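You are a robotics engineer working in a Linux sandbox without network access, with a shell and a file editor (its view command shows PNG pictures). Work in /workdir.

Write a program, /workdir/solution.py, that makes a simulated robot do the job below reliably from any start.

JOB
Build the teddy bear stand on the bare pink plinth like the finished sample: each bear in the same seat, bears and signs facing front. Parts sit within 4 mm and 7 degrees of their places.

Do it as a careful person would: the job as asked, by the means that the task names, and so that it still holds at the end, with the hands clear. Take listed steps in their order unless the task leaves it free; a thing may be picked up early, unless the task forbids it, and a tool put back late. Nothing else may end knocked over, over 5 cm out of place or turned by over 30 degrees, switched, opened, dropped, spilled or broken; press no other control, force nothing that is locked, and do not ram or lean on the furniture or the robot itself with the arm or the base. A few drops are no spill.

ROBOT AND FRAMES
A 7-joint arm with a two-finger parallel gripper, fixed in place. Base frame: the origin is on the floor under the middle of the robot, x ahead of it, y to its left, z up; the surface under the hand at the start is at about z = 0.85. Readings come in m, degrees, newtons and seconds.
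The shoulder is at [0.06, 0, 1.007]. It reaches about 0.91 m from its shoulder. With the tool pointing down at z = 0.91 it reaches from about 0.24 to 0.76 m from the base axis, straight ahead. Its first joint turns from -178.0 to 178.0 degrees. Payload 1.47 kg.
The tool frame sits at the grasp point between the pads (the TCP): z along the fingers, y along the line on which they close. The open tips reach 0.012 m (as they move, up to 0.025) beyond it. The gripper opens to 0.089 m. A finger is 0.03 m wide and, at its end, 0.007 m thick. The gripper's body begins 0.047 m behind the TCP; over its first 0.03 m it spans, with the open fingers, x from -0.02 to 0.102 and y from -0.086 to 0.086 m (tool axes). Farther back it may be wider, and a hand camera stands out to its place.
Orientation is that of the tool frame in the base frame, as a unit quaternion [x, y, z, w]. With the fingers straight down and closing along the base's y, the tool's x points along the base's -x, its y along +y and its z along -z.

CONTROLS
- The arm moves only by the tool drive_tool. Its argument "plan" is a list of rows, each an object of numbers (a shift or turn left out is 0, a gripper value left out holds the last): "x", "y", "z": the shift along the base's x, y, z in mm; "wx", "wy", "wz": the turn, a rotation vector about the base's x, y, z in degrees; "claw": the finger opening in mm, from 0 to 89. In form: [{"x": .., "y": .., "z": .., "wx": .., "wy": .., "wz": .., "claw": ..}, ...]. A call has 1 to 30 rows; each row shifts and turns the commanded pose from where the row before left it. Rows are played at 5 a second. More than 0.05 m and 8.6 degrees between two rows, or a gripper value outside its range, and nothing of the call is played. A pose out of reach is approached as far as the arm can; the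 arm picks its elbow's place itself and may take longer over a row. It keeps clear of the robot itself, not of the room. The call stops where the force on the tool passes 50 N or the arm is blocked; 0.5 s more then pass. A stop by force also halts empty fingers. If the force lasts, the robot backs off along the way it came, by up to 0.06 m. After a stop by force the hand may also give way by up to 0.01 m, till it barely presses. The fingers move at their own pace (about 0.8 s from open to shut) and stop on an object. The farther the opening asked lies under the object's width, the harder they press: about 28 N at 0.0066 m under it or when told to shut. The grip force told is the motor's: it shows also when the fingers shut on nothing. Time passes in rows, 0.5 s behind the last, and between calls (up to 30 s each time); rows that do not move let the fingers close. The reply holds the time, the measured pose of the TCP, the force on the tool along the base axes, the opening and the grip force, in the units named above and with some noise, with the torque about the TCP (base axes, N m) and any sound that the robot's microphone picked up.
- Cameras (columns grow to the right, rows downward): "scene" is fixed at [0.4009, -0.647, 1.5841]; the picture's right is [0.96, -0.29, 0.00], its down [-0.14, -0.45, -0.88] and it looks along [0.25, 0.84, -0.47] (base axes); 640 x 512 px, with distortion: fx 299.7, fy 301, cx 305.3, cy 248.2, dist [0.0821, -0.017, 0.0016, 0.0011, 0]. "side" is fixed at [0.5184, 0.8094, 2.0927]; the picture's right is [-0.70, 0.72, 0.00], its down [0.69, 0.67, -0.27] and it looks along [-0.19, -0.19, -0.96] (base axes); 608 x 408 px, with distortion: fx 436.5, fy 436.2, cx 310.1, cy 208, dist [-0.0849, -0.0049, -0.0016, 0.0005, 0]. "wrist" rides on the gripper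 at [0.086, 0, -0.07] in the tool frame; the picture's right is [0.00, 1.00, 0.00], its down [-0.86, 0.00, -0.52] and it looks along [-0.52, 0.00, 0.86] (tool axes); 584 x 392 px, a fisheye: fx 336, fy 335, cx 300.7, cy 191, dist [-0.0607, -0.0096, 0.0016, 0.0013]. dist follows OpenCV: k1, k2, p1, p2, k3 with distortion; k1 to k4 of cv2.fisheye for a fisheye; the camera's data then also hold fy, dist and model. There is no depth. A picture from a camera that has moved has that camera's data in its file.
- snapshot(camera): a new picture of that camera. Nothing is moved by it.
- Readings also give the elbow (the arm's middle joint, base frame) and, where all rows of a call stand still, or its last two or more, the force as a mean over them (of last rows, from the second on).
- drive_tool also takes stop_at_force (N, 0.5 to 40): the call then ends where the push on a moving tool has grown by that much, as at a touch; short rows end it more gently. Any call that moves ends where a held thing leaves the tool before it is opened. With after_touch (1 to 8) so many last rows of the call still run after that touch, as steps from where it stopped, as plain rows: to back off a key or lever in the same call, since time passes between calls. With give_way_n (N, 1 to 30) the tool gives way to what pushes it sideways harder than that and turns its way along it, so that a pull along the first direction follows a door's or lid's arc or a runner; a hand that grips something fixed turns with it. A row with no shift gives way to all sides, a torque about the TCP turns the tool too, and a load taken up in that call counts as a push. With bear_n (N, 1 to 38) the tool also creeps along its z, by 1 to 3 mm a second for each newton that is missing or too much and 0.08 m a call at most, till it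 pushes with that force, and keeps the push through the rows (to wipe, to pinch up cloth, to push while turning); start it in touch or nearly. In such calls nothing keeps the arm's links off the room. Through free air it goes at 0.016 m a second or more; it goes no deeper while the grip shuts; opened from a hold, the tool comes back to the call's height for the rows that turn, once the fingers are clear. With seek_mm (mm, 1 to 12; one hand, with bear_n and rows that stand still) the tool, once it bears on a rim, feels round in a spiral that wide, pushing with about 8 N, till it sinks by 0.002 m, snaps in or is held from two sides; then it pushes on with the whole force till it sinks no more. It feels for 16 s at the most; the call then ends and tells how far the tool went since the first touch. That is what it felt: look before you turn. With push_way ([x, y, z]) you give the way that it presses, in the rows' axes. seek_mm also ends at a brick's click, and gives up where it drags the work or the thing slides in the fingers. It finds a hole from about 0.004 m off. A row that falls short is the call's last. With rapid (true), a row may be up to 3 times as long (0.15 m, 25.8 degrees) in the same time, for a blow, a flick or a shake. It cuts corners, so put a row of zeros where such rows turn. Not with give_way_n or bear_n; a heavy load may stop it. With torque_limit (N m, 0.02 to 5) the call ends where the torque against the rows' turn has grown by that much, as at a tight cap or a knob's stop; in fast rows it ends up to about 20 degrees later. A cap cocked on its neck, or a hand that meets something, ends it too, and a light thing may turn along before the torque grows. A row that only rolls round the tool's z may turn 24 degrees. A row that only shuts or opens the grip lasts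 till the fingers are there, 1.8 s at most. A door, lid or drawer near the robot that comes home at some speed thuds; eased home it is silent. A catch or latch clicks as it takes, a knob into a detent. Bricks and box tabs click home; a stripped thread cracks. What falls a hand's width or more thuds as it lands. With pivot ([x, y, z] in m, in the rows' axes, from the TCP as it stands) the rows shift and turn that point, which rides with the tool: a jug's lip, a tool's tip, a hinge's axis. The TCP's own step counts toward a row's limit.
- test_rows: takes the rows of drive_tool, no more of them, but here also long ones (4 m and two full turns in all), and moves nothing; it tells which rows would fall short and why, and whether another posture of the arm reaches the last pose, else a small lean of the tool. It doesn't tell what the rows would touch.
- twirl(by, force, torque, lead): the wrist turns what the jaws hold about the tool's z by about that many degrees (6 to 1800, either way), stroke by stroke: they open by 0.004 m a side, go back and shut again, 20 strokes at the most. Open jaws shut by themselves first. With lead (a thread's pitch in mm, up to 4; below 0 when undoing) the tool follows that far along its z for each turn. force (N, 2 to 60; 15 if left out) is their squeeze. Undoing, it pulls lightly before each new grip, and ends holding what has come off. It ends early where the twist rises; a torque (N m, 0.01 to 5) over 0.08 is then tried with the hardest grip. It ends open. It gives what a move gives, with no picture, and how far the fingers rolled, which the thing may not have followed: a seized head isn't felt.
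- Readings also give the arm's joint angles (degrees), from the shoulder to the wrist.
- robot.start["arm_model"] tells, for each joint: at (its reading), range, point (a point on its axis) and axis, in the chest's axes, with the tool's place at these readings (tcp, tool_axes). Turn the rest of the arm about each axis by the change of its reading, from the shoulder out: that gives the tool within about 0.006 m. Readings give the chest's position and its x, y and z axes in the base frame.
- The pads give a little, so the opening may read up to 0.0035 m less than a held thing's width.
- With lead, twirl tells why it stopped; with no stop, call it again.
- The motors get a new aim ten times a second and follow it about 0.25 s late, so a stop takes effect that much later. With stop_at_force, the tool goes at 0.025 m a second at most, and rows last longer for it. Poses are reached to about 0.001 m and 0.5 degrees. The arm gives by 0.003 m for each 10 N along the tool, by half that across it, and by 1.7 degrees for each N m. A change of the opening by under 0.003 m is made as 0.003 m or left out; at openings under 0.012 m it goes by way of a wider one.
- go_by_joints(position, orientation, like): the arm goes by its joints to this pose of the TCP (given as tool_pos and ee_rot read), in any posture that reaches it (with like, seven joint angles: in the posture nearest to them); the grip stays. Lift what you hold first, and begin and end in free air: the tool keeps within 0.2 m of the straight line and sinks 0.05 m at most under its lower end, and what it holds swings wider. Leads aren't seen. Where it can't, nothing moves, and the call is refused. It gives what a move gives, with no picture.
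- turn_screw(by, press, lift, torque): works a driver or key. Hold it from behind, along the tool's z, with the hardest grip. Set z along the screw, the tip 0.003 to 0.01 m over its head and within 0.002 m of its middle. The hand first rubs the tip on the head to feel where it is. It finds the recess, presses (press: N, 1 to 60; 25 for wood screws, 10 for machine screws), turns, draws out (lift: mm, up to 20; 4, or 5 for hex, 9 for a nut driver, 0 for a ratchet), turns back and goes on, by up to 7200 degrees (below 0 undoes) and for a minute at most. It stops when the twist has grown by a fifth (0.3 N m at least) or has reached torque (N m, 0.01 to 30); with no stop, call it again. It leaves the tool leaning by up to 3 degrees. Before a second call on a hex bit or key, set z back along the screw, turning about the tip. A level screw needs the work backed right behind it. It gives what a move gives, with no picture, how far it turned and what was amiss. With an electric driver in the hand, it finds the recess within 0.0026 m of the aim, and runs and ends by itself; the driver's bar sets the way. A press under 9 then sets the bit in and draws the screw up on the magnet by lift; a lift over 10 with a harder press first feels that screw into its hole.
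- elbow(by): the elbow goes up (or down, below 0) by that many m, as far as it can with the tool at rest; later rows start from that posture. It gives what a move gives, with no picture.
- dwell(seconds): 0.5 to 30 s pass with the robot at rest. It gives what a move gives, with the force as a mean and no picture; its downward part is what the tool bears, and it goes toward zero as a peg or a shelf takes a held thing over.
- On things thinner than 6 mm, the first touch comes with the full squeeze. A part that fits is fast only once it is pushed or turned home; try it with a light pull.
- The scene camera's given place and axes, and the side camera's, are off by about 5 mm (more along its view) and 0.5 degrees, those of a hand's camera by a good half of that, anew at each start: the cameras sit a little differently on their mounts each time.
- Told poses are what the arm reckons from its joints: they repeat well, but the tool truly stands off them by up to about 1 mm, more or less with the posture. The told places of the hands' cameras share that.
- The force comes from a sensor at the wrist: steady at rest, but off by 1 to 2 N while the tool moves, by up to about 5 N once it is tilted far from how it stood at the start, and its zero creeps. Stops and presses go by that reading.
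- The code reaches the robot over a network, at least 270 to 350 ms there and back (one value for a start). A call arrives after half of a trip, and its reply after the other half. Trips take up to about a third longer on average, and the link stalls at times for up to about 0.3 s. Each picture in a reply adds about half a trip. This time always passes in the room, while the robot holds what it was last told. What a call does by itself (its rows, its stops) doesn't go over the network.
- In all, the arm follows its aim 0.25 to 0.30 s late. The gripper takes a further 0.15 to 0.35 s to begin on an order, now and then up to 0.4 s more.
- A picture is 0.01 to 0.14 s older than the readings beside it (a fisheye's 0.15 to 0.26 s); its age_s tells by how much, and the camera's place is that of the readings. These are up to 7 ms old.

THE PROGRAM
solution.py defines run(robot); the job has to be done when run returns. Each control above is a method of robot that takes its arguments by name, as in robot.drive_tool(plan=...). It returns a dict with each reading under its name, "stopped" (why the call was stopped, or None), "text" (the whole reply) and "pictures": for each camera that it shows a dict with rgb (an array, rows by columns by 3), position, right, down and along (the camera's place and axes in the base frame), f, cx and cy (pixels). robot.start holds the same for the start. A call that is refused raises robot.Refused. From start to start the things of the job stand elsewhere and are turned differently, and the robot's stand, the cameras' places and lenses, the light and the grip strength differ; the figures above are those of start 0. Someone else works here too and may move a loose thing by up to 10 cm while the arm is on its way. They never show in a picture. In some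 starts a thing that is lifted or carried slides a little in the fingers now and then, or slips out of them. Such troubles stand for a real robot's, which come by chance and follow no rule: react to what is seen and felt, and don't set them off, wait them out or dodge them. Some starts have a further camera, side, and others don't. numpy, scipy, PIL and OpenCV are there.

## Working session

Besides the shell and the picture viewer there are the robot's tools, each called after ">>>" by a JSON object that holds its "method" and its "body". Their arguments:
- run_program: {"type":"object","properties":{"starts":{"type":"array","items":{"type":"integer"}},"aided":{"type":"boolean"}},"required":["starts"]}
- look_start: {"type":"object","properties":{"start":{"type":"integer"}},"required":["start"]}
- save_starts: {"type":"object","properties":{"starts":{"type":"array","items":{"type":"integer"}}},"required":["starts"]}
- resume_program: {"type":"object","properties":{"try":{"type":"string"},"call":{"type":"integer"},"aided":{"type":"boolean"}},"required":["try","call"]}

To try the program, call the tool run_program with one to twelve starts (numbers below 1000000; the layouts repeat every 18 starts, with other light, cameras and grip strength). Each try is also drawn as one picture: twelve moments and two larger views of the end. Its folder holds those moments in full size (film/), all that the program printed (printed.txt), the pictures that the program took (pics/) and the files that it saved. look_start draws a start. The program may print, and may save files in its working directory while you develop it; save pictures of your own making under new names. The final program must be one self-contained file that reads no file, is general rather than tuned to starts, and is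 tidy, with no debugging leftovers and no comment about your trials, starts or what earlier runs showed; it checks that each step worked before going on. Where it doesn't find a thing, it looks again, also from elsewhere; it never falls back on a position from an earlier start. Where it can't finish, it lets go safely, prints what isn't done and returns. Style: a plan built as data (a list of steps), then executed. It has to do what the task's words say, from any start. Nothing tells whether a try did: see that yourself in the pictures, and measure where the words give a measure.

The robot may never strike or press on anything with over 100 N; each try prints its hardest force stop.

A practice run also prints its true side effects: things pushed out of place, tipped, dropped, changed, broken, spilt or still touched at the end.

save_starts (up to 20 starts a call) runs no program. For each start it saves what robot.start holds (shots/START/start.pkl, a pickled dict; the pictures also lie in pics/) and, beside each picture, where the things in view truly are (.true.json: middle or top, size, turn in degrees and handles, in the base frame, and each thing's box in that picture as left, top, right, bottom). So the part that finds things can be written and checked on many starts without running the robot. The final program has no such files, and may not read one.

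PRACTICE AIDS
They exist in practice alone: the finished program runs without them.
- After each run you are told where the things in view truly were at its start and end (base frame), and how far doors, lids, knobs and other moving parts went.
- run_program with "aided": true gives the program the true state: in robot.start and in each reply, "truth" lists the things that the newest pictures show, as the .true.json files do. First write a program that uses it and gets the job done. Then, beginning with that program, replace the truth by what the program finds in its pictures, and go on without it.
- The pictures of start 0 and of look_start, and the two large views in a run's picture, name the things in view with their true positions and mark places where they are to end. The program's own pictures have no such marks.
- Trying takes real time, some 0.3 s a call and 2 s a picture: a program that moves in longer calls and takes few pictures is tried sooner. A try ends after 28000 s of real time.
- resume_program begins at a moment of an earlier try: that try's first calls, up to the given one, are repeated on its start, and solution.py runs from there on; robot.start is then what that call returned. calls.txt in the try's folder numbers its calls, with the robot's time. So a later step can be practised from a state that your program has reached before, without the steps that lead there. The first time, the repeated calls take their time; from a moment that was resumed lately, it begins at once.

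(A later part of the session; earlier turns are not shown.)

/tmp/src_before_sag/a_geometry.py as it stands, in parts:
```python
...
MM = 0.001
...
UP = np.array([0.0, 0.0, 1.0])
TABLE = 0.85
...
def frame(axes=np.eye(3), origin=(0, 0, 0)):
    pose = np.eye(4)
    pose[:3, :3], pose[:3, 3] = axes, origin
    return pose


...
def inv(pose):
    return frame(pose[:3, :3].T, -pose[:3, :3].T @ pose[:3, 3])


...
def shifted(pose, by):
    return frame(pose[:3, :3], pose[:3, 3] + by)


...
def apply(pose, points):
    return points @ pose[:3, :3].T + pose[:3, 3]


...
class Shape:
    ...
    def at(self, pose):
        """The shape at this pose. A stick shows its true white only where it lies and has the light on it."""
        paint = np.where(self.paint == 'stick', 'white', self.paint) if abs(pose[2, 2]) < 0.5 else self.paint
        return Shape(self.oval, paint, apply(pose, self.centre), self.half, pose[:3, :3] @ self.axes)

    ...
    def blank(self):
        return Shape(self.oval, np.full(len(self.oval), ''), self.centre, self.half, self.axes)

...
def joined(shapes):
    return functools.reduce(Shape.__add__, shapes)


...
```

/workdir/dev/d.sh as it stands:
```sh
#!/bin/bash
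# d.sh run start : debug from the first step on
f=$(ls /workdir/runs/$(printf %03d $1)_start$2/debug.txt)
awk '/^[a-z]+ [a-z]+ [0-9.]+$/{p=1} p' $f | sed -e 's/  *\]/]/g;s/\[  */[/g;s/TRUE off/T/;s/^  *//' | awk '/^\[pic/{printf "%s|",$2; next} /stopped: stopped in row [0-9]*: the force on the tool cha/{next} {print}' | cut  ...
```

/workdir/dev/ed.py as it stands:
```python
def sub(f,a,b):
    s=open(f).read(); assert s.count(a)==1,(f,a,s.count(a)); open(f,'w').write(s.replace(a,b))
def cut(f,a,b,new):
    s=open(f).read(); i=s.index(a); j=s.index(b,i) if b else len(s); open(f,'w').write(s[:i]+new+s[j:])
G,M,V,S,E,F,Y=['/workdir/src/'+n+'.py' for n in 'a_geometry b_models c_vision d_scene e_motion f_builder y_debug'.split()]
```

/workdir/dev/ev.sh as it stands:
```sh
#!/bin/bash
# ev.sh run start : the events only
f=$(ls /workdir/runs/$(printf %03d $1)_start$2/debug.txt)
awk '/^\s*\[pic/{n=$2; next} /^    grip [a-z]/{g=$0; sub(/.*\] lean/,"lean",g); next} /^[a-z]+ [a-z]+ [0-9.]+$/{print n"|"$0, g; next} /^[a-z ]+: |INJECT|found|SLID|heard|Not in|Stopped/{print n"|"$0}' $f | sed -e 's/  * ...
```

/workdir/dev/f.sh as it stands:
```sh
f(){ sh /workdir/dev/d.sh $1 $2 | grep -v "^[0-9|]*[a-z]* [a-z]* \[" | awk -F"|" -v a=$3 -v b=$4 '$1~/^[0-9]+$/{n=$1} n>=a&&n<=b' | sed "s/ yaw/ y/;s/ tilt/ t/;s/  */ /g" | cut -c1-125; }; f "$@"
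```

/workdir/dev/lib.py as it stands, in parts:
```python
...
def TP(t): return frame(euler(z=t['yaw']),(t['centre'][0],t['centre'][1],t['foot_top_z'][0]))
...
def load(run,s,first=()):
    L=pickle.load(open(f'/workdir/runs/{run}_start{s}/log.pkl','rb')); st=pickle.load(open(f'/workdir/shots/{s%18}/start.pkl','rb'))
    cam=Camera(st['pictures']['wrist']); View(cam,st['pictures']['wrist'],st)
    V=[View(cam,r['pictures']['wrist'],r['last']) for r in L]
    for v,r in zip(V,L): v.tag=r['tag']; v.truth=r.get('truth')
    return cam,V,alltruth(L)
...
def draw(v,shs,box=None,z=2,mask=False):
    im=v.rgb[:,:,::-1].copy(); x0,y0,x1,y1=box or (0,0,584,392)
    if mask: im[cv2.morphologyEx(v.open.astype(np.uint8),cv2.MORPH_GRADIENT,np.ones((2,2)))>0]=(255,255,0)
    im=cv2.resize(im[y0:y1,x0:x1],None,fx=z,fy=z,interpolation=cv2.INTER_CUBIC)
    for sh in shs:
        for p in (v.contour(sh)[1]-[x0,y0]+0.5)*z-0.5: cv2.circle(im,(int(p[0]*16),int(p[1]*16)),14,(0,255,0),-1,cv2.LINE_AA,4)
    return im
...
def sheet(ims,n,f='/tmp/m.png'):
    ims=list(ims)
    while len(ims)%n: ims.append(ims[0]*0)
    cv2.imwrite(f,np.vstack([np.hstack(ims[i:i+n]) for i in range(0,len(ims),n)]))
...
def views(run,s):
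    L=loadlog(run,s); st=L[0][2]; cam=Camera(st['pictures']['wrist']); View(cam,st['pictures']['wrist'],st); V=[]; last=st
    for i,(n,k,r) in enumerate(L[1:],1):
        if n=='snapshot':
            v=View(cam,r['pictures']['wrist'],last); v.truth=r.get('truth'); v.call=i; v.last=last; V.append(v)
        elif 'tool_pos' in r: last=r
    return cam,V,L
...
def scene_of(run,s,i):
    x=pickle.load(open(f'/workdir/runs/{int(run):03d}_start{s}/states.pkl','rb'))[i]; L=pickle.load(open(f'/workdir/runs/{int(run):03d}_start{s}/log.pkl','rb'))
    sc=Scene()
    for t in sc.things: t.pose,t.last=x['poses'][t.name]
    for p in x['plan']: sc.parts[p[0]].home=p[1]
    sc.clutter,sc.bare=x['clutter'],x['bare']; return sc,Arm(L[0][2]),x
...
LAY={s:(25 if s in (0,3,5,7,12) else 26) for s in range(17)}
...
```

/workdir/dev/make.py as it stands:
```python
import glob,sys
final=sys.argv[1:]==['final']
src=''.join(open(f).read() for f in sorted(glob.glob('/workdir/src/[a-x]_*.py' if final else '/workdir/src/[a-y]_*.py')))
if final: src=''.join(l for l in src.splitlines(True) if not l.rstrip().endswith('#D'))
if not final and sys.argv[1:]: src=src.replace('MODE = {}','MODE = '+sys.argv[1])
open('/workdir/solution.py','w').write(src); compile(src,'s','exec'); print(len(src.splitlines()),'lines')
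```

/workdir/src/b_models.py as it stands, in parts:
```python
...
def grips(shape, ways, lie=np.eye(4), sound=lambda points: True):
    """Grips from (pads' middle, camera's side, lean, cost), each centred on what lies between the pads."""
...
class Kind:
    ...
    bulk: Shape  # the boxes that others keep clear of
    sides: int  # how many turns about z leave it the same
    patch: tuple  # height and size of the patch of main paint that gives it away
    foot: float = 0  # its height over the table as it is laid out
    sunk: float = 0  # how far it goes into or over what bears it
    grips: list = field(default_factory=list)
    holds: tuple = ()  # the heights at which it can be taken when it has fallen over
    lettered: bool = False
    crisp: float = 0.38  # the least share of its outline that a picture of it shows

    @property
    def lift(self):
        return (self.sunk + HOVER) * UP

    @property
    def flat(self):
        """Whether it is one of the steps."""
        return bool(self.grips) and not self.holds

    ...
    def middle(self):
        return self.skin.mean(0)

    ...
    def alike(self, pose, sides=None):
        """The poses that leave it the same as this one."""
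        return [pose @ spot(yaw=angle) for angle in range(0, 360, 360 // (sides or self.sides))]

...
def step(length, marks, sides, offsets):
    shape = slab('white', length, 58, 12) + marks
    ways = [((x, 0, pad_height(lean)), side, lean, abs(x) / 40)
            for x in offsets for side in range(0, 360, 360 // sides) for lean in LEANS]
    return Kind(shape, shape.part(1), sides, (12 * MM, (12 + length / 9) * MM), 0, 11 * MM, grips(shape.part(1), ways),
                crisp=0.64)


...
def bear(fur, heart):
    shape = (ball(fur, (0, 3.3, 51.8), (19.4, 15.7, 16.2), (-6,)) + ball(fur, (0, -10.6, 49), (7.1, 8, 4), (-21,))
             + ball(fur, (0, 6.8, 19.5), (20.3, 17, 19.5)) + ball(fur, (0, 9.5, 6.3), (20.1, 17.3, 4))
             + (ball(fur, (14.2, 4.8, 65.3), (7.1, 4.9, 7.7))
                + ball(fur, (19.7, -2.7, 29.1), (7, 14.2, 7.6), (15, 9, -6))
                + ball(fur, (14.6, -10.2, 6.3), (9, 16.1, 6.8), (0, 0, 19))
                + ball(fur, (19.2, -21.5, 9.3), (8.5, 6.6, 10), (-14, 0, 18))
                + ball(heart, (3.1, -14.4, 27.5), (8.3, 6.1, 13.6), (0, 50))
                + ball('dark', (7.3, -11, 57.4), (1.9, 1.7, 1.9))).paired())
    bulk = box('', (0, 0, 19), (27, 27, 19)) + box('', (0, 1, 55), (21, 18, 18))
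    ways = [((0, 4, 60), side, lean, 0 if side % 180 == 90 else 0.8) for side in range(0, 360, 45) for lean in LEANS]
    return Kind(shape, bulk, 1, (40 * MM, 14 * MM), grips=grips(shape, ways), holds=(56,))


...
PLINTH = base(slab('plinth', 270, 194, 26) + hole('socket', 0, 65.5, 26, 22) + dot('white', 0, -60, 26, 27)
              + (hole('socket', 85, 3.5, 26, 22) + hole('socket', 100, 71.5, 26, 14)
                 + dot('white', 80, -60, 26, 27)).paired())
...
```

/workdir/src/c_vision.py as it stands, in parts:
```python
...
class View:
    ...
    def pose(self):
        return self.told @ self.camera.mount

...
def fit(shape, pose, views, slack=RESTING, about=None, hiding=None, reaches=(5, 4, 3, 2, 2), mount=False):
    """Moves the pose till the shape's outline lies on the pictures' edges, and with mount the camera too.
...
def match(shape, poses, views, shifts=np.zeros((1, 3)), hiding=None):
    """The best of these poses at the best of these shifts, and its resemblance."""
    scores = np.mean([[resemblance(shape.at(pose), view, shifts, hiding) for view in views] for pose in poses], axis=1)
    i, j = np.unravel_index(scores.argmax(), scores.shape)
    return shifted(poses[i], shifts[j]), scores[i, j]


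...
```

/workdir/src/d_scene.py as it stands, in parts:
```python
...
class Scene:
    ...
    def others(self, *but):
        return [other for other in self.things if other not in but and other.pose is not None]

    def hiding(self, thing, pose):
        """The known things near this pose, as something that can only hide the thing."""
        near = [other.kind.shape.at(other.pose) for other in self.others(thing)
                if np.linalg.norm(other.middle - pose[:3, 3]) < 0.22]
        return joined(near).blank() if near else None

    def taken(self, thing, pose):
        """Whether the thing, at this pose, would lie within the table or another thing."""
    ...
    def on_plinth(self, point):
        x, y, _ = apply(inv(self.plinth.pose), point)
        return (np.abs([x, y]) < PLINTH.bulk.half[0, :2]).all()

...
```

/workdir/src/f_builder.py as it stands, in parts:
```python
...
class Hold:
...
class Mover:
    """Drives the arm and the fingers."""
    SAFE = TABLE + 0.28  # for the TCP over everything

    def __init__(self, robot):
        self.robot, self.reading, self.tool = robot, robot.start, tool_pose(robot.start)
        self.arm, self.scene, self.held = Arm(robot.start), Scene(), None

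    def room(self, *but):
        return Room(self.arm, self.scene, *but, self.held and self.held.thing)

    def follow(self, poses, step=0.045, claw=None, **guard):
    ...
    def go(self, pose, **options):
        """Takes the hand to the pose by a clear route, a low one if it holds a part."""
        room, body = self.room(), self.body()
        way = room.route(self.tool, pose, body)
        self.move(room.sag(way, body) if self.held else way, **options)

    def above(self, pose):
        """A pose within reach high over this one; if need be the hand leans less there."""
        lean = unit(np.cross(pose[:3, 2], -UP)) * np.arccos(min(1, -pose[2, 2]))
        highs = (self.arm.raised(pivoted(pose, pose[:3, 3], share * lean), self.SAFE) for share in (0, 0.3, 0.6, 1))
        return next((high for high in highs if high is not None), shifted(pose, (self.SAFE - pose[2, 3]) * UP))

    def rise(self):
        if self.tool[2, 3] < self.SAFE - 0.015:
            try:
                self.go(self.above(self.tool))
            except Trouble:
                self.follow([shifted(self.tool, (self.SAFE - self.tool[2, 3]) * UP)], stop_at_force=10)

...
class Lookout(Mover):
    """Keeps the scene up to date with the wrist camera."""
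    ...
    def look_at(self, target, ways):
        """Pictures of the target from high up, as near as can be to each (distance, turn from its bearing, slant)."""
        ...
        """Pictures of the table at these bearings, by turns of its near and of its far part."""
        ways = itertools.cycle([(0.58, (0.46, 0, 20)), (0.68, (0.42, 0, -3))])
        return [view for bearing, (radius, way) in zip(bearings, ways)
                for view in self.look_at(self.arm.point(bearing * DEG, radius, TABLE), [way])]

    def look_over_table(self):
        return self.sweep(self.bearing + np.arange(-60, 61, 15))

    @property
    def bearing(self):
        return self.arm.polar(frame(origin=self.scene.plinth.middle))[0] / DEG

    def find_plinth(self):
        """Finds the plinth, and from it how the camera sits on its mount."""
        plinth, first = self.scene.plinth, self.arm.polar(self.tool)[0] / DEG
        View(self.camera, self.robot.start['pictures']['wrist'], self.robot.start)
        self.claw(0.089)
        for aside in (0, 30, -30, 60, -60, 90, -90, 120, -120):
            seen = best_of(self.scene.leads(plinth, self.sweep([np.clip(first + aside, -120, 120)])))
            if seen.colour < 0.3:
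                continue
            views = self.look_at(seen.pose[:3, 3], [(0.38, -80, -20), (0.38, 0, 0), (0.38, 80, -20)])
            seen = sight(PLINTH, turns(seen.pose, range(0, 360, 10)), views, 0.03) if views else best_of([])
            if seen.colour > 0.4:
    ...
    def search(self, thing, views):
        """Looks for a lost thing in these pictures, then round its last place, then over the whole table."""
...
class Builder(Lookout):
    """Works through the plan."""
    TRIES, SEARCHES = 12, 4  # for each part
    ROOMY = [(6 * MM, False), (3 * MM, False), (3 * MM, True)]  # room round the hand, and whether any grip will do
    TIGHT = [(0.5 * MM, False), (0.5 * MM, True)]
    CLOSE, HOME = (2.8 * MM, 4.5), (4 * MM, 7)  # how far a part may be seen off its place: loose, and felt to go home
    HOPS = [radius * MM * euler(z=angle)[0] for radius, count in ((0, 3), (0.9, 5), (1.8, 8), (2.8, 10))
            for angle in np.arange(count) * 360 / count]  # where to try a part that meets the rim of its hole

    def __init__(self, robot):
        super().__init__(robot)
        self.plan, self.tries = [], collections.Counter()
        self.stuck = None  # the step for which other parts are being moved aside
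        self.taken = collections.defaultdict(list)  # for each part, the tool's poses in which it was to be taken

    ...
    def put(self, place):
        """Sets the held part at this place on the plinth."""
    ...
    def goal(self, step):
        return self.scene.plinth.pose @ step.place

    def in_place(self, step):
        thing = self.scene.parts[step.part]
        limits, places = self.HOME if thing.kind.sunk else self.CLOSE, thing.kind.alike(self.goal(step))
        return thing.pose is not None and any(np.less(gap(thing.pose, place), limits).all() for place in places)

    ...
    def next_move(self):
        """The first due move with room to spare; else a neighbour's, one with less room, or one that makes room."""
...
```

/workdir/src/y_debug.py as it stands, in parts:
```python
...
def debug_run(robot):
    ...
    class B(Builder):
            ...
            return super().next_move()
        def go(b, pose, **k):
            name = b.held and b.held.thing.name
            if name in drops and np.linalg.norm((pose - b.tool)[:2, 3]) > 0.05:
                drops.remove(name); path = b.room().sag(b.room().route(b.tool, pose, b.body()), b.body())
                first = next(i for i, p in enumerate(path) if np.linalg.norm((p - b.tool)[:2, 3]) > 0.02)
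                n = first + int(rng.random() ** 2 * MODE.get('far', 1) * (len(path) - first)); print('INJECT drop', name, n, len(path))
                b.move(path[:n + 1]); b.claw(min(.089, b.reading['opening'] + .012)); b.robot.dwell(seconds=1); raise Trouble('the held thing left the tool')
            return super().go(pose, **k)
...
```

```bash
cd /workdir && export OMP_NUM_THREADS=1 OPENBLAS_NUM_THREADS=1 && python - <<'EOF'
exec(open('/workdir/dev/ed.py').read())
sub(F,'''    SAFE = TABLE + 0.28  # for the TCP over everything
''','')
s=open(F).read().replace('self.SAFE','self.safe'); open(F,'w').write(s)
sub(F,'''    def above(self, pose):
''','''    @property
    def safe(self):
        """The height of the TCP at which the hand, and what it holds, is over everything however it is turned."""
        corners = self.held.thing.kind.bulk.at(self.held.pose).corners() if self.held else np.zeros(3)
        return TABLE + 0.26 + max(0.02, np.linalg.norm(corners, axis=-1).max())

    def above(self, pose):
''')
sub(F,'''    CLOSE, HOME = (2.8 * MM, 4.5), (4 * MM, 7)  # how far a part may be seen off its place: loose, and felt to go home
''','')
sub(F,'''        limits, places = self.HOME if thing.kind.sunk else self.CLOSE, thing.kind.alike(self.goal(step))
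''','''        limits, places = thing.kind.play, thing.kind.alike(self.goal(step))
''')
sub(M,'''    crisp: float = 0.38  # the least share of its outline that a picture of it shows
''','''    crisp: float = 0.38  # the least share of its outline that a picture of it shows
    play: tuple = (4 * MM, 7)  # how far it may be seen off its place; less where no socket holds it
''')
sub(M,'''                crisp=0.64)''','''                crisp=0.64, play=(4 * MM, 4.5))''')
sub(M,'''grips=grips(shape, ways), holds=(56,))''','''grips=grips(shape, ways), holds=(56,), play=(2.8 * MM, 4.5))''')
EOF
cat > /tmp/t7.py <<'EOF'
# can the overview be had with each part in the hand, at each layout's places?
exec(open('/workdir/dev/dry.py').read())
class D(Dry):
    def fly(b,pose):
        b.rise(); b.notes.append('up%.0f>%.0f'%((b.tool[2,3]-TABLE)*1000,(pose[2,3]-TABLE)*1000)); b.tool=pose
    def follow(b,poses,**k): b.notes.append('BLIND'); b.tool=poses[-1]
    def look(b): return 1
for s in map(int,sys.argv[1:]):
    b=D(LAY[s],s); b.camera=views(LAY[s],s)[0] if s==int(sys.argv[1]) else cam; cam=b.camera; out=[]
    with contextlib.redirect_stdout(io.StringIO()):
        while (m:=b.next_move()):
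            th,g=m.thing,m.grip; b.tries[th.name]+=1; b.taken[th.name].append(th.pose@g.pose)
            b.held=Hold(th,g,th.pose,inv(g.pose),inv(g.pose),None); th.pose=None; b.reading['opening']=g.width; b.notes=[]
            b.tool=shifted(m.place,th.kind.lift)@g.pose; v=b.look_at(b.scene.plinth.middle,[(0.4,0,0)])
            try: b.go(shifted(m.place,th.kind.lift)@g.pose)
            except Trouble as e: b.notes.append('!'+str(e))
            out.append(th.name[:3]+':'+('' if v else 'NONE')+','.join(b.notes)); th.pose=m.place; b.held=None
    print(s,' '.join(out),flush=True)
EOF
(python /tmp/t7.py 0 1 2 3 4 5 6 7 > /tmp/a.txt 2>&1 & python /tmp/t7.py 8 9 10 11 12 13 14 15 16 > /tmp/b.txt 2>&1; wait); cat /tmp/a.txt /tmp/b.txt
```

```text
0 lef:up321>312 rig:up321>312 lon:up376>392 yel:up340>352 red:up340>352 pur:up340>352 pin:up340>352 whi:up340>352 tal:up375>392 squ:up309>312 sal:up422>432 hea:up409>432 bro:up340>352
1 lef:up321>313 rig:up321>313 lon:up373>394 yel:up340>354 red:up340>354 pur:up340>354 pin:up340>354 whi:up340>354 tal:up375>394 squ:up311>313 sal:up422>434 hea:up409>434 bro:up340>354
2 lef:up321>313 sal:up422>433 hea:up409>433 tal:up375>393 rig:up319>313 lon:up399>393 yel:up340>353 red:up340>353 pur:up340>353 pur:up340>353 pin:up338>353 whi:up340>353 squ:up309>313 bro:up340>353
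3 lef:up321>313 sal:up422>434 hea:up409>434 rig:up321>313 lon:up396>393 yel:up340>353 red:up340>353 pur:up340>353 pin:up340>353 whi:up340>353 tal:up375>393 squ:up312>313 bro:up340>353
4 lef:up321>312 rig:up321>312 lon:up373>393 yel:up340>353 red:up340>353 pur:up339>353 pur:up340>353 pin:up340>353 whi:up340>353 tal:up375>393 squ:up309>312 sal:up422>433 hea:up409>433 bro:up340>353
5 rig:up321>313 sal:up422>433 lef:up320>313 lon:up371>393 yel:up340>353 red:up340>353 pur:up340>353 pin:up340>353 whi:up340>353 tal:up375>393 squ:up309>313 hea:up409>433 bro:up340>353
6 lef:up321>313 sal:up422>433 hea:up409>433 rig:up321>313 lon:up376>393 yel:up340>353 red:up339>353 pur:up340>353 pin:up340>353 whi:up340>353 tal:up375>393 squ:up312>313 bro:up340>353
7 lef:up321>312 rig:up321>312 lon:up373>392 yel:up340>352 red:up340>352 pur:up340>352 pin:up340>352 whi:up340>352 tal:up375>392 squ:up312>312 sal:up422>432 sal:up422>432 hea:up409>432 bro:up340>352
8 lef:up321>312 rig:up321>312 lon:up375>393 yel:up340>352 red:up339>352 pur:up340>352 pin:up340>352 whi:up340>352 tal:up375>393 squ:up309>312 sal:up422>433 hea:up409>433 bro:up340>352
9 lef:up321>314 rig:up321>314 lon:up375>394 yel:up340>354 red:up340>354 pur:up340>354 pin:up339>354 whi:up340>354 tal:up375>394 squ:up309>314 sal:up422>434 hea:up409>434 bro:up340>354
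10 lef:up321>312 sal:up422>433 rig:up333>353 lon:up373>393 yel:up340>353 red:up340>353 pur:up340>353 pin:up340>353 whi:up340>353 tal:up375>393 squ:up309>312 hea:up409>433 bro:up340>353
11 lef:up320>315 rig:up319>315 lon:up373>395 yel:up340>355 red:up340>355 pur:up340>355 pin:up340>355 whi:up340>355 tal:up375>395 squ:up309>315 sal:up422>435 hea:up409>435 bro:up340>355
12 lef:up321>313 sal:up422>433 hea:up409>433 rig:up331>353 lon:up375>393 yel:up340>353 red:up340>353 pur:up340>353 pin:up340>353 whi:up340>353 tal:up375>393 squ:up312>313 bro:up340>353
13 lef:up321>313 rig:up319>313 lon:up373>393 yel:up340>353 red:up340>353 pur:up340>353 pin:up339>353 whi:up340>353 tal:up375>393 squ:up309>313 sal:up422>434 hea:up409>434 bro:up340>353
14 lef:up321>313 rig:up321>313 sal:up422>433 hea:up409>433 lon:up398>393 yel:up340>353 red:up340>353 pur:up340>353 pur:up340>353 pin:up340>353 whi:up340>353 tal:up375>393 squ:up312>313 bro:up340>353
15 lef:up321>313 sal:up422>434 hea:up409>434 rig:up321>313 lon:up376>394 yel:up340>354 red:up340>354 pur:up340>354 pin:up340>354 whi:up340>354 tal:up375>394 squ:up312>313 bro:up340>354
16 rig:up321>313 sal:up422>433 lef:up320>313 lon:up373>393 yel:up340>353 red:up339>353 pur:up340>353 pin:up339>353 whi:up340>353 tal:up375>393 squ:up309>313 hea:up409>433 bro:up340>353
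```

```bash
cd /workdir && python - <<'EOF'
exec(open('/workdir/dev/ed.py').read())
sub(Y,'''        def go(b, pose, **k):
''','''        def put(b, place):
            b.force = MODE.get('overview'); return super().put(place)
        def check_plinth(b, views):
            if getattr(b, 'force', 0): b.force = 0; return False
            return super().check_plinth(views)
        def go(b, pose, **k):
''')
EOF
python dev/make.py "{'overview':1}"
```

```text
2101 lines
```

>>> {"method": "run_program", "body": {"starts": [115,2], "aided": true}}

```text
start 115: the program ran to its end; ended at 1597 s after 869 calls; force stops 0; side effects: none; picture: runs/041_start115/film.png
truly, at the start (base frame, m): bear stand plinth middle [0.384, 0.334, 0.863], turned -137.0 degrees; short post middle [0.24, 0.374, 0.887], turned 49.0 degrees; short post middle [0.341, 0.522, 0.887], turned 106.0 degrees; tall post middle [0.203, 0.586, 0.92], turned -49.0 degrees; long step middle [0.137, 0.488, 0.856], turned -50.0 degrees; square step middle [0.811, 0.171, 0.856], turned 28.0 degrees; heart sign middle [0.28, 0.589, 0.936], turned -49.0 degrees; sale sign middle [0.217, 0.661, 0.943], turned -49.0 degrees; pocket bear middle [0.675, -0.027, 0.887], turned -36.0 degrees; pocket bear middle [0.673, 0.172, 0.887], turned -88.0 degrees; pocket bear middle [0.483, 0.173, 0.887], turned -85.0 degrees; pocket bear middle [0.75, 0.045, 0.887], turned -62.0 degrees; pocket bear middle [0.625, 0.082, 0.887], turned -44.0 degrees; pocket bear middle [0.566, 0.228, 0.887], turned -78.0 degrees
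truly, at the end (base frame, m): bear stand plinth middle [0.384, 0.334, 0.863], turned -137.0 degrees; short post middle [0.323, 0.274, 0.895], turned 43.0 degrees; short post middle [0.449, 0.39, 0.895], turned 132.0 degrees; tall post middle [0.428, 0.286, 0.922], turned -138.0 degrees; long step middle [0.386, 0.332, 0.927], turned -137.0 degrees; square step middle [0.428, 0.287, 0.982], turned 133.0 degrees; heart sign middle [0.506, 0.349, 0.938], turned -138.0 degrees; sale sign middle [0.359, 0.214, 0.945], turned -137.0 degrees; pocket bear middle [0.428, 0.286, 1.025], turned -137.0 degrees; pocket bear middle [0.414, 0.357, 0.97], turned -137.0 degrees; pocket bear middle [0.359, 0.305, 0.97], turned -137.0 degrees; pocket bear middle [0.402, 0.433, 0.913], turned -137.0 degrees; pocket bear middle [0.343, 0.379, 0.913], turned -137.0 degrees; pocket bear middle [0.284, 0.324, 0.913], turned -137.0 degrees; post holder middle [0.224, 0.604, 0.862], turned -49.0 degrees; little teddy bear middle [0.645, 0.389, 0.907]
The stand is built.
cpu 298 pics 288 None

start 2: the program ran to its end; ended at 872 s after 482 calls; force stops 0; side effects: none; picture: runs/041_start2/film.png
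truly, at the start (base frame, m): bear stand plinth middle [0.482, 0.166, 0.863], turned -92.0 degrees; short post middle [0.654, 0.171, 0.887], turned 0.0 degrees; short post middle [0.474, 0.559, 0.887], turned -108.0 degrees; tall post middle [0.475, 0.425, 0.92], turned -93.0 degrees; long step middle [0.398, 0.441, 0.856], turned -92.0 degrees; square step middle [0.428, -0.365, 0.856], turned -55.0 degrees; heart sign middle [0.532, 0.374, 0.936], turned -93.0 degrees; sale sign middle [0.537, 0.47, 0.943], turned -93.0 degrees; pocket bear middle [0.373, -0.271, 0.887], turned -85.0 degrees; pocket bear middle [0.566, -0.161, 0.887], turned -83.0 degrees; pocket bear middle [0.398, -0.028, 0.887], turned -63.0 degrees; pocket bear middle [0.527, -0.247, 0.887], turned -78.0 degrees; pocket bear middle [0.484, -0.15, 0.887], turned -88.0 degrees; pocket bear middle [0.552, -0.067, 0.887], turned 80.0 degrees; little teddy bear middle [0.681, 0.019, 0.907]
truly, at the end (base frame, m): bear stand plinth middle [0.482, 0.166, 0.863], turned -92.0 degrees; short post middle [0.489, 0.252, 0.895], turned -1.0 degrees; short post middle [0.484, 0.082, 0.895], turned -92.0 degrees; tall post middle [0.548, 0.165, 0.922], turned -92.0 degrees; long step middle [0.486, 0.166, 0.927], turned -92.0 degrees; square step middle [0.548, 0.165, 0.982], turned -2.0 degrees; heart sign middle [0.557, 0.264, 0.938], turned -92.0 degrees; sale sign middle [0.551, 0.064, 0.945], turned -92.0 degrees; pocket bear middle [0.548, 0.165, 1.025], turned -92.0 degrees; pocket bear middle [0.486, 0.205, 0.97], turned -93.0 degrees; pocket bear middle [0.487, 0.129, 0.97], turned -92.0 degrees; pocket bear middle [0.424, 0.248, 0.913], turned -93.0 degrees; pocket bear middle [0.423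, 0.168, 0.913], turned -92.0 degrees; pocket bear middle [0.42, 0.089, 0.913], turned -92.0 degrees; post holder middle [0.503, 0.424, 0.862], turned -93.0 degrees; little teddy bear middle [0.681, 0.019, 0.907]
The stand is built.
cpu 84 pics 165 None
```

```bash
cd /workdir && python dev/score.py 41 3; dev/ev.sh 41 115; grep "plinth again" runs/041_start115/debug.txt | cut -c1-110 | head -40
```

```text
041_start2 | worst 3.0mm 1deg pocket bear(38, 3.5) 3.0mm 0deg | seated 14 plinth min 0.65 clock 871.5
      plinth again 0.63 0.88 (np.float64(0.00018029252936673453), np.float64(0.023485380076465973))
      plinth again 0.57 0.89 (np.float64(0.0008936907161484413), np.float64(0.01891385445580925))
      plinth again 0.55 0.88 (np.float64(0.0006897505184388656), np.float64(0.037928566532883616))
041_start115 | worst 1.3mm 1deg | seated 29 plinth min 0.61 clock 1596.8
      plinth again 0.62 0.82 (np.float64(0.00024076644608417584), np.float64(0.0687823490674744))
      [call 101 stopped: stopped in row 6: the held thing left the too]
      [call 101 ['heard: thud']]
26|left post 146.8 lean [8, 8] w 0.02 roll [44, -3] [0.449 0.39 0.858] True
32| [call 101 ['heard: thud']]
32|left post: stopped in row 6: the held thing left the tool
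35| found left post 0.4 0.73 T [-0.6 1.3 -0.1] yaw -7.3 tilt 90
53|left post 298.9 lean [0, 1] w 0.0746 roll [88, -44] [0.54 0.509 0.86] False
81| found sale sign 0.36 0.44 T [0.5 1.1 -12.9] yaw -0.5 tilt 0
81|left post 493.0 lean [8, 8] w 0.0199 roll [46, 46] [0.54 0.509 0.86] False
88|left post 530.4 lean [-24, 66] w 0.0198 roll [-135, 46] [0.56 0.14 0.85] True
91|left post: the left post has moved
94| found left post 0.3 0.79 T [0.9 1.9 0.8] yaw -36.7 tilt 90
94|left post 571.1 lean [0, -1] w 0.0198 roll [40, 45] [0.54 0.509 0.86] False
101|left post 615.0 lean [0, 0] w 0.0198 roll [-134, -134] [0.54 0.509 0.86] False
108|left post 658.7 lean [-24, 66] w 0.0198 roll [-135, 46] [0.56 0.14 0.85] True
115|left post 708.7 lean [8, 8] w 0.02 roll [-46, -3] [0.449 0.39 0.858] True
122| same [-4 0] 0.7 SLID 0.54 0.99 [-0.3 -0. 2.6] [0. -0.4 -0.1] T [0.5 0.3 -0.1] yaw 0.4 tilt 0
125|right post 757.6 lean [0, 0] w 0.02 roll [-17, -4] [0.323 0.275 0.858] True
145|long step 840.8 lean [8, 8] w 0.058 roll [48, -3] [0.386 0.333 0.921] True
152| same [-2 0] 0.56 SLID 0.31 0.91 [-0.3 -0.1 2.5] [-0. 0. 0.3] T [0.9 0.6 0.3] yaw -0.7 tilt 0
155|yellow bear 890.8 lean [8, 8] w 0.0423 roll [38, -100] [0.344 0.378 0.876] True
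162| same [3 2] 0.4 SLID 0.55 0.63 [-0.2 -0.2 -1.1] [1.7 0.8 -6.8] T [1.1 -0. 0.9] yaw -0.7 tilt 1
165|red bear 942.9 lean [8, 8] w 0.0423 roll [24, -99] [0.403 0.432 0.876] True
169|red bear: stopped in row 6: the held thing left the tool
181| found red bear 0.35 0.57 T [0.1 -0. -1.2] yaw -0.2 tilt 0
181|red bear 1077.8 lean [8, 8] w 0.0423 roll [96, 81] [0.403 0.432 0.876] True
191|purple bear 1128.3 lean [8, 8] w 0.0423 roll [-13, -102] [0.284 0.325 0.875] True
196| same [3 1] 0.37 SLID 0.65 0.82 [-0.2 -0. -1.2] [0.9 0.9 -4.5] T [1.4 0.2 0.3] yaw -0.7 tilt 1
201|purple bear 1179.2 lean [8, 8] w 0.0423 roll [84, 78] [0.285 0.325 0.876] True
208| same [2 -4] 0.6 SLID 0.54 0.75 [-0.5 -0.3 -0.9] [1.1 0.1 -4.7] T [1.4 0.8 -0.7] yaw 0.1 tilt 0
214|pink bear 1248.0 lean [8, 8] w 0.0423 roll [-15, -92] [0.414 0.357 0.933] True
224|white bear 1295.6 lean [8, 8] w 0.0423 roll [-18, -93] [0.358 0.306 0.933] True
234|tall post 1342.0 lean [8, 8] w 0.02 roll [-37, -86] [0.428 0.286 0.857] True
244|square step 1392.9 lean [16, 16] w 0.058 roll [15, 95] [0.428 0.286 0.976] True
251| same [-2 0] 0.48 SLID 0.59 0.89 [-1.7 -0.4 4.2] [0.1 0.3 0.3] T [0.8 -0.4 -1.2] yaw 0.1 tilt 1
254|sale sign 1442.7 lean [9, 8] w 0.004 roll [54, 7] [0.359 0.215 0.857] True
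259| same [-3 0] 0.73 SLID 0.08 0.77 [0.7 0.1 0.4] [0.1 -0.5 0.1] T [-1.3 -2.5 -9.] yaw -0.6 tilt 1
264|heart sign 1489.7 lean [0, 0] w 0.004 roll [61, 4] [0.507 0.349 0.858] True
274|brown bear 1536.6 lean [8, 8] w 0.0423 roll [57, -85] [0.429 0.286 0.987] True
284|final look 1583.7 lean [8, 8] w 0.0423 roll [57, -85] [0.429 0.286 0.987] True
    plinth again 0.62 0.82 (np.float64(0.00024076644608417584), np.float64(0.0687823490674744))
    plinth again 0.6 0.84 (np.float64(0.00042046501555091073), np.float64(0.039705891150587834))
    plinth again 0.48 0.79 (np.float64(0.00035621304124835784), np.float64(0.1059242549080702))
    plinth again 0.13 0.03 (np.float64(0.06395235255314238), np.float64(62.27363634168543))
    plinth again 0.23 0.75 (np.float64(0.001120163999131765), np.float64(0.01612287787929434))
    plinth again 0.15 0.63 (np.float64(0.000477575933695059), np.float64(0.07242671995663741))
    plinth again 0.15 0.67 (np.float64(0.00032974843267941), np.float64(0.1412501565406997))
    plinth again 0.11 0.6 (np.float64(0.00017138643064064913), np.float64(0.019482376745564203))
    plinth again 0.15 0.71 (np.float64(0.001144883506469125), np.float64(0.0277426474613049))
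    plinth again 0.18 0.3 (np.float64(0.0535318632413201), np.float64(89.98194485429515))
    plinth again 0.2 0.76 (np.float64(0.0010754177338802493), np.float64(0.15360283941641073))
    plinth again 0.15 0.08 (np.float64(0.04698805254576322), np.float64(63.50051267194754))
    plinth again 0.12 0.79 (np.float64(0.0005807744344655428), np.float64(0.06583295502068613))
    plinth again 0.19 0.2 (np.float64(0.03848510428120906), np.float64(89.77781911463211))
    plinth again 0.1 0.06 (np.float64(0.04990083490033033), np.float64(96.87694079825093))
```

```bash
cd /workdir && n=$(grep -n "^white bear [0-9]" runs/041_start2/debug.txt | head -1 | cut -d: -f1); sed -n "$n,+36p" runs/041_start2/debug.txt | grep -v "^  \[pic" | cut -c1-150; echo; bash dev/f.sh 41 115 86 92 | cut -c1-150
```

```text
white bear 707.1
    route 0.0 1.13 0.01 True True
    check white bear 0.35 0.56 moved 1.1 mm 0.5 deg TRUE off [ 0.6  1.3 -0.3] yaw 0.1 tilt 0
    route 0.0 1.13 0.01 True True
    check white bear 0.36 0.7 moved 0.9 mm 0.7 deg TRUE off [ 0.4  0.5 -0.2] yaw 0.8 tilt 0
    check white bear 0.13 0.74 moved 0.6 mm 0.3 deg TRUE off [ 0.4 -0.1  0.1] yaw 1.0 tilt 0
    grip 0.0433 0.0423 28.4 [0.1, 0.4, 2.7]
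    route 0.03 1.039 0.01 True True
    same [0 0] 0.57 [-0.7  0.6 -0.1] [-0.1  0.1  0.1] TRUE off [ 0.6 -0.1  0.9] yaw 1.3 tilt 1
    route 0.0 1.191 0.01 True True
    plinth again 0.23 0.25 (np.float64(0.05628267989269057), np.float64(0.12416733080389122))
    route 0.0 1.204 0.01 True True
    same [0 0] 0.58 [-0.8  0.5 -0. ] [-0.1  0.   0.1] TRUE off [-0.1 -0.8  1.1] yaw 0.5 tilt 1
    same [0 0] 0.56 [-0.8  0.6 -0.1] [-0.1  0.   0.1] TRUE off [ 0.8 -0.6  0.7] yaw 0.5 tilt 1
    plinth 0.7 [2.  0.2 0.3] 0.15
    same [0 0] 0.55 [-0.8  0.6 -0. ] [-0.1 -0.   0.2] TRUE off [-0.2 -0.2  0.3] yaw 0.4 tilt 1
    plinth 0.8 [-0.3 -0.   0.1] 0.17
  [call 411 stopped: stopped in row 5: the force on the tool chang]
    seated 0.1 [-0.3, -0.2, 0.9]
    check white bear 0.33 0.81 moved 0.8 mm 0.6 deg TRUE off [0.1 0.  0.7] yaw 0.2 tilt 0
    grip square step 1.5 [0.012  0.0082] lean [8, 8] w 0.058 roll [-10, -20] [0.549 0.165 0.977] True
square step 754.9
    route 0.0 1.13 0.01 True True
    check square step 0.68 0.98 moved 0.4 mm 0.2 deg TRUE off [0.1 0.1 0.3] yaw 0.9 tilt 0
    route 0.0 1.13 0.01 True True

86|same [0 0] 0.9 [-0.7 0.1 -0.] [-0. -0.1 0.1] T [1. -4.3 0.5] y 31.2 t 90
87|same [0 0] 0.89 [-0.7 0.2 0.] [-0. -0.1 0.1] T [1.6 -3.6 0.4] y -39.3 t 90
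seated 0.8 [0.5, 0.1, 0.6]
88|check left post 0.63 0.74 moved 2.3 mm 0.5 deg T [1.2 -2.2 0.3] y -38.3 t 90
grip left post 3.14 [0.0091 0.012] lean [-24, 66] w 0.0198 roll [-135, 46] [0.56 0.14 0.85] True
left post 530.4
89|check left post 0.35 1.0 moved 3.6 mm 0.2 deg T [-0.4 1. 0.6] y 30.6 t 90
90|check left post 0.67 0.99 moved 1.3 mm 0.2 deg T [0.8 0.9 0.1] y 24.3 t 90
91|check left post -0.15 0.04 moved 0.6 mm 0.8 deg T [62.7 -19.3 0.1] y -39.6 t 90
left post: the left post has moved
92|93|94|check left post -0.14 0.0 moved 2.3 mm 2.0 deg T [63.5 -20.1 0.1] y -9.5 t 90
check left post -0.14 0.0 moved 2.3 mm 2.0 deg T [63.5 -20.1 0.1] y -9.5 t 90
found left post 0.3 0.79 T [0.9 1.9 0.8] y -36.7 t 90
grip left post 1.0 [0.0088 0.012] lean [0, -1] w 0.0198 roll [40, 45] [0.54 0.509 0.86] False
left post 571.1
```

```bash
cd /workdir && export OMP_NUM_THREADS=1 OPENBLAS_NUM_THREADS=1; n=$(grep -n "^white bear [0-9]" runs/041_start2/debug.txt | head -1 | cut -d: -f1); sed -n "$n,+30p" runs/041_start2/debug.txt | grep -B2 "plinth 0" | grep pic; cat > /tmp/t8.py <<'EOF'
# plinth fits from single close views: bare plinth vs plinth with the long step, both begun at the truth
exec(open('/workdir/dev/lib.py').read())
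import re
def cases(run,s):
    cam,V,L=views(run,s); S=pickle.load(open(f'/workdir/runs/{run:03d}_start{s}/states.pkl','rb')); n=0; lines=open(f'/workdir/runs/{run:03d}_start{s}/debug.txt').read().split('\n')
    for k,l in enumerate(lines):
        m=re.match(r'\s*\[pic (\d+)',l)
        if m: n=int(m[1])
        if re.match(r'    plinth [01]',l) and 'same' in lines[k-1]:
            i=max(j for j,x in enumerate(S) if x['call']<=V[n].call); sc,arm,x=scene_of(run,s,i); cam.mount=x['mount']
            t=[t for t in V[n].truth or [] if 'plinth' in t['name']]
            yield n,V[n],sc,l
if __name__=='__main__':
  for n,v,sc,l in cases(41,2):
    print(n,l[:60],((sc.plinth.pose[:3,3]-[.482,.166,.85])*1000).round(1))
EOF
python /tmp/t8.py | tail -22
```

```text
  [pic 139 call 408]
  [pic 140 call 410]
60     plinth 0.65 [-0.2 -0.3  0.2] 0.09 [-0.3  0.1  0.4]
61     plinth 0.69 [-0.4 -0.3  0.2] 0.06 [-0.3  0.1  0.4]
70     plinth 0.75 [ 0.5 -1.   0.4] 0.05 [-0.2  0.4  0.3]
71     plinth 0.75 [0.  0.1 0.1] 0.06 [-0.2  0.4  0.3]
80     plinth 0.67 [0.  0.7 0.2] 0.07 [ 0.2 -0.3  0.8]
81     plinth 0.71 [-0.4  0.  -0.1] 0.2 [ 0.2 -0.3  0.8]
82     plinth 0.75 [ 0.1 -0.1  0.1] 0.03 [ 0.2 -0.3  0.8]
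83     plinth 0.76 [0.2 0.4 0.1] 0.02 [ 0.2 -0.3  0.8]
92     plinth 0.8 [-0.4  0.   0.2] 0.06 [0.1 0.1 0.9]
93     plinth 0.83 [0.1 0.1 0.1] 0.02 [0.1 0.1 0.9]
102     plinth 0.82 [-0.2 -0.   0.1] 0.09 [-0.2  0.2  1.1]
103     plinth 0.86 [-0.1  0.  -0.1] 0.03 [-0.2  0.2  1.1]
119     plinth 0.84 [-0.3 -0.1  0.2] 0.14 [-0.5  0.2  1.2]
120     plinth 0.91 [ 0.2  0.2 -0.2] 0.05 [-0.5  0.2  1.2]
129     plinth 0.78 [-0.3 -0.3 -0.4] 0.17 [-0.5  0.3  1.2]
130     plinth 0.82 [ 0.   0.2 -0. ] 0.04 [-0.5  0.3  1.2]
139     plinth 0.7 [2.  0.2 0.3] 0.15 [-0.8  0.3  0.7]
140     plinth 0.8 [-0.3 -0.   0.1] 0.17 [-0.8  0.3  0.7]
149     plinth 0.82 [-0.4  0.  -0. ] 0.05 [1.  0.5 1.1]
150     plinth 0.8 [ 0.1 -0.2  0. ] 0.05 [1.  0.5 1.1]
159     plinth 0.68 [0.1 0.1 0. ] 0.04 [-0.6  0.3  1. ]
160     plinth 0.68 [ 0.   0.2 -0.1] 0.07 [-0.6  0.3  1. ]
```

```bash
cd /workdir && export OMP_NUM_THREADS=1 OPENBLAS_NUM_THREADS=1; cat > /tmp/t9.py <<'EOF'
__name__='x'; exec(open('/tmp/t8.py').read())
ims=[]
for n,v,sc,l in cases(41,2):
    if n in (139,140):
        hid=sc.hiding(sc.plinth,sc.plinth.pose); p,o=fit(PLINTH.shape,sc.plinth.pose,[v],Lookout.SETTLED,hiding=hid,reaches=(4,3,2,2))
        ims.append(draw(v,[PLINTH.shape.at(p)+hid],z=1.3)); print(o,(p-sc.plinth.pose)[:3,3]*1000)
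sheet(ims,2)
EOF
python /tmp/t9.py; grep -h "^    plinth [01]" runs/035*/debug.txt runs/039*/debug.txt runs/041*/debug.txt | tr -d '[]' | awk '{d=sqrt($3*$3+$4*$4); if ($2>0.7) {n++; if(d>1)a++; if(d>1.5)b++; if(d>2)c++}} END{print n,a,b,c}'
```

```text
0.7030068 [2.018 0.222 0.303]
0.7829009 [1.884 0.408 0.17 ]
605 29 4 3
```

View /tmp/m.png

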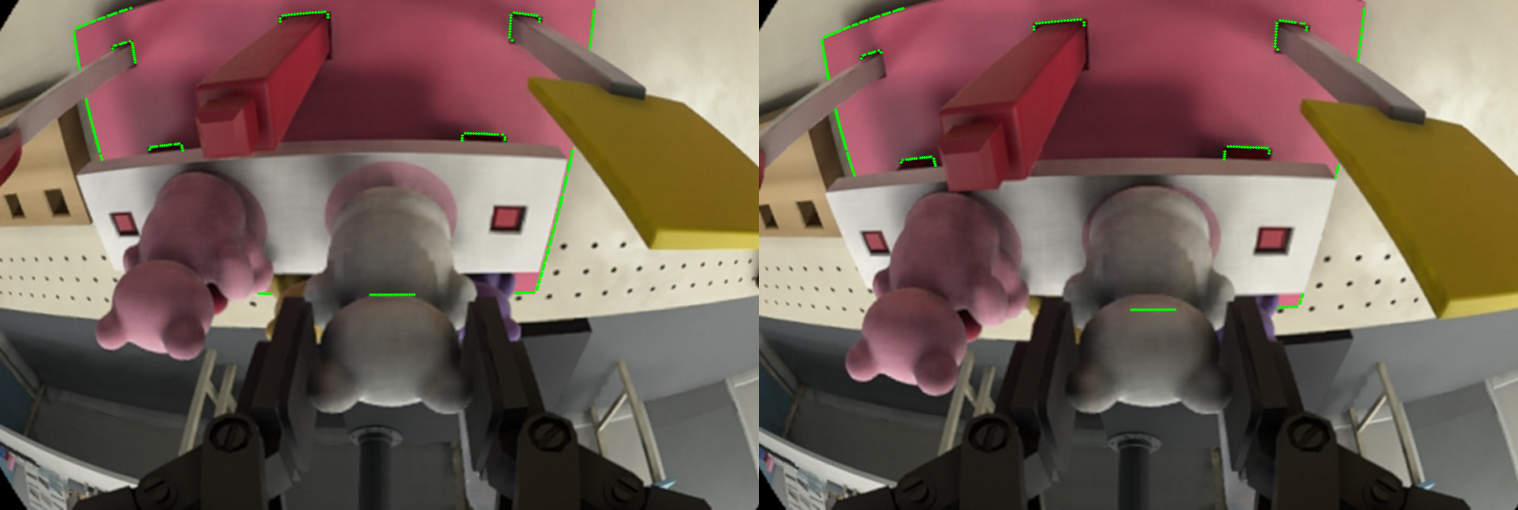

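```bash
cd /workdir && export OMP_NUM_THREADS=1 OPENBLAS_NUM_THREADS=1; cat > /tmp/t10.py <<'EOF'
exec(open('/workdir/dev/lib.py').read())
import re
def stand(sc,paint):
    on=[t for t in sc.others(sc.plinth) if sc.on_plinth(t.middle)]
    return joined([PLINTH.shape]+[(t.kind.shape if paint and t.kind.flat else t.kind.shape.blank()).at(inv(sc.plinth.pose)@t.pose) for t in on])
R=[]
for d in sorted(glob.glob('/workdir/runs/03[59]_*')+glob.glob('/workdir/runs/041_*'))[int(sys.argv[1])::2]:
    run,s=int(d.split('/')[-1][:3]),int(d.split('start')[1])
    cam,V,L=views(run,s); S=pickle.load(open(d+'/states.pkl','rb')); n=0; lines=open(d+'/debug.txt').read().split('\n'); last=None
    for k,l in enumerate(lines):
        m=re.match(r'\s*\[pic (\d+)',l)
        if m: n=int(m[1])
        m=re.match(r'([a-z]+ [a-z]+) [\d.]+$',l)
        if m: name=m[1]
        if re.match(r'    plinth [01]',l) and 'same' in lines[k-1] and 'TRUE' in lines[k-1]:
            v=V[n]; i=max(j for j,x in enumerate(S) if x['call']<=v.call); sc,arm,x=scene_of(run,s,i); cam.mount=x['mount']
            t=[t for t in v.truth or [] if 'plinth' in t['name']]; ls=sc.parts['long step']; th=sc.parts[name]
            if not t or ls.pose is None or not sc.on_plinth(ls.middle) or name=='long step': continue
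            off=np.array(re.search(r'TRUE off \[(.*?)\]',lines[k-1])[1].split(),float); th.pose=None
            if np.linalg.norm(apply(sc.plinth.pose,th.home[:3,3])[:2]-v.tool[:2,3])>.03: continue
            held=th.kind.shape.at(frame(sc.plinth.pose[:3,:3],v.tool[:3,3]-(.06 if 'bear' in name else th.kind.middle[2]*1.6)*UP)).blank()
            if last!=(i,): P=[sc.plinth.pose]*2; last=(i,)
            row=[]
            for j in (0,1):
                p,o=fit(stand(sc,j),P[j],[v],Lookout.SETTLED,hiding=held,reaches=(4,3,2,2))
                if o>.7: P[j]=p
                e=(apply(P[j],th.home[:3,3])-apply(TP(t[0]),th.home[:3,3]))[:2]*1000-off[:2]; row+=[o,np.linalg.norm(e)]
            if 'seated' in lines[k+1]+lines[k+2]: R.append((run,s,n,name,*row))
pickle.dump(R,open(f'/tmp/R{sys.argv[1]}.pkl','wb'))
EOF
(python /tmp/t10.py 0 & python /tmp/t10.py 1; wait); python - <<'EOF'
import pickle,numpy as np
R=pickle.load(open('/tmp/R0.pkl','rb'))+pickle.load(open('/tmp/R1.pkl','rb'))
for g in ('yellow red purple','pink white','brown','tall','square','sale heart'):
    A=np.array([r[4:] for r in R if r[3].split()[0] in g.split()]); print(g,len(A),'outline',A[:,[0,2]].mean(0).round(2),A[:,[0,2]].min(0).round(2),'err mean',A[:,[1,3]].mean(0).round(2),'max',A[:,[1,3]].max(0).round(2))
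for r in sorted(R,key=lambda r:-max(r[5],r[7]))[:8]: print(r[:4],np.round(r[4:],2))
EOF
```

```text
yellow red purple 51 outline [0.85 0.91] [0.67 0.74] err mean [0.85 0.85] max [3.  2.3]
pink white 33 outline [0.83 0.85] [0.57 0.71] err mean [0.92 0.88] max [1.97 1.71]
brown 17 outline [0.67 0.73] [0.57 0.67] err mean [1.05 1.12] max [1.89 1.95]
tall 13 outline [0.71 0.77] [0.64 0.71] err mean [0.74 0.74] max [1.36 1.45]
square 16 outline [0.81 0.83] [0.65 0.65] err mean [0.92 0.91] max [1.52 1.52]
sale heart 14 outline [0.77 0.8 ] [0.65 0.75] err mean [1.19 1.18] max [3.07 3.22]
(41, 115, 263, 'sale sign') [0.65 3.07 0.75 3.22]
(41, 115, 200, 'purple bear') [0.67 3.   0.86 1.72]
(39, 11, 185, 'sale sign') [0.83 2.49 0.84 2.49]
(35, 87, 94, 'purple bear') [0.94 1.78 0.95 2.3 ]
(35, 51, 104, 'purple bear') [0.84 2.1  0.94 1.73]
(41, 2, 140, 'white bear') [0.81 1.97 0.78 0.76]
(41, 115, 283, 'brown bear') [0.66 1.85 0.72 1.95]
(35, 74, 114, 'white bear') [0.57 1.89 0.75 0.91]
```

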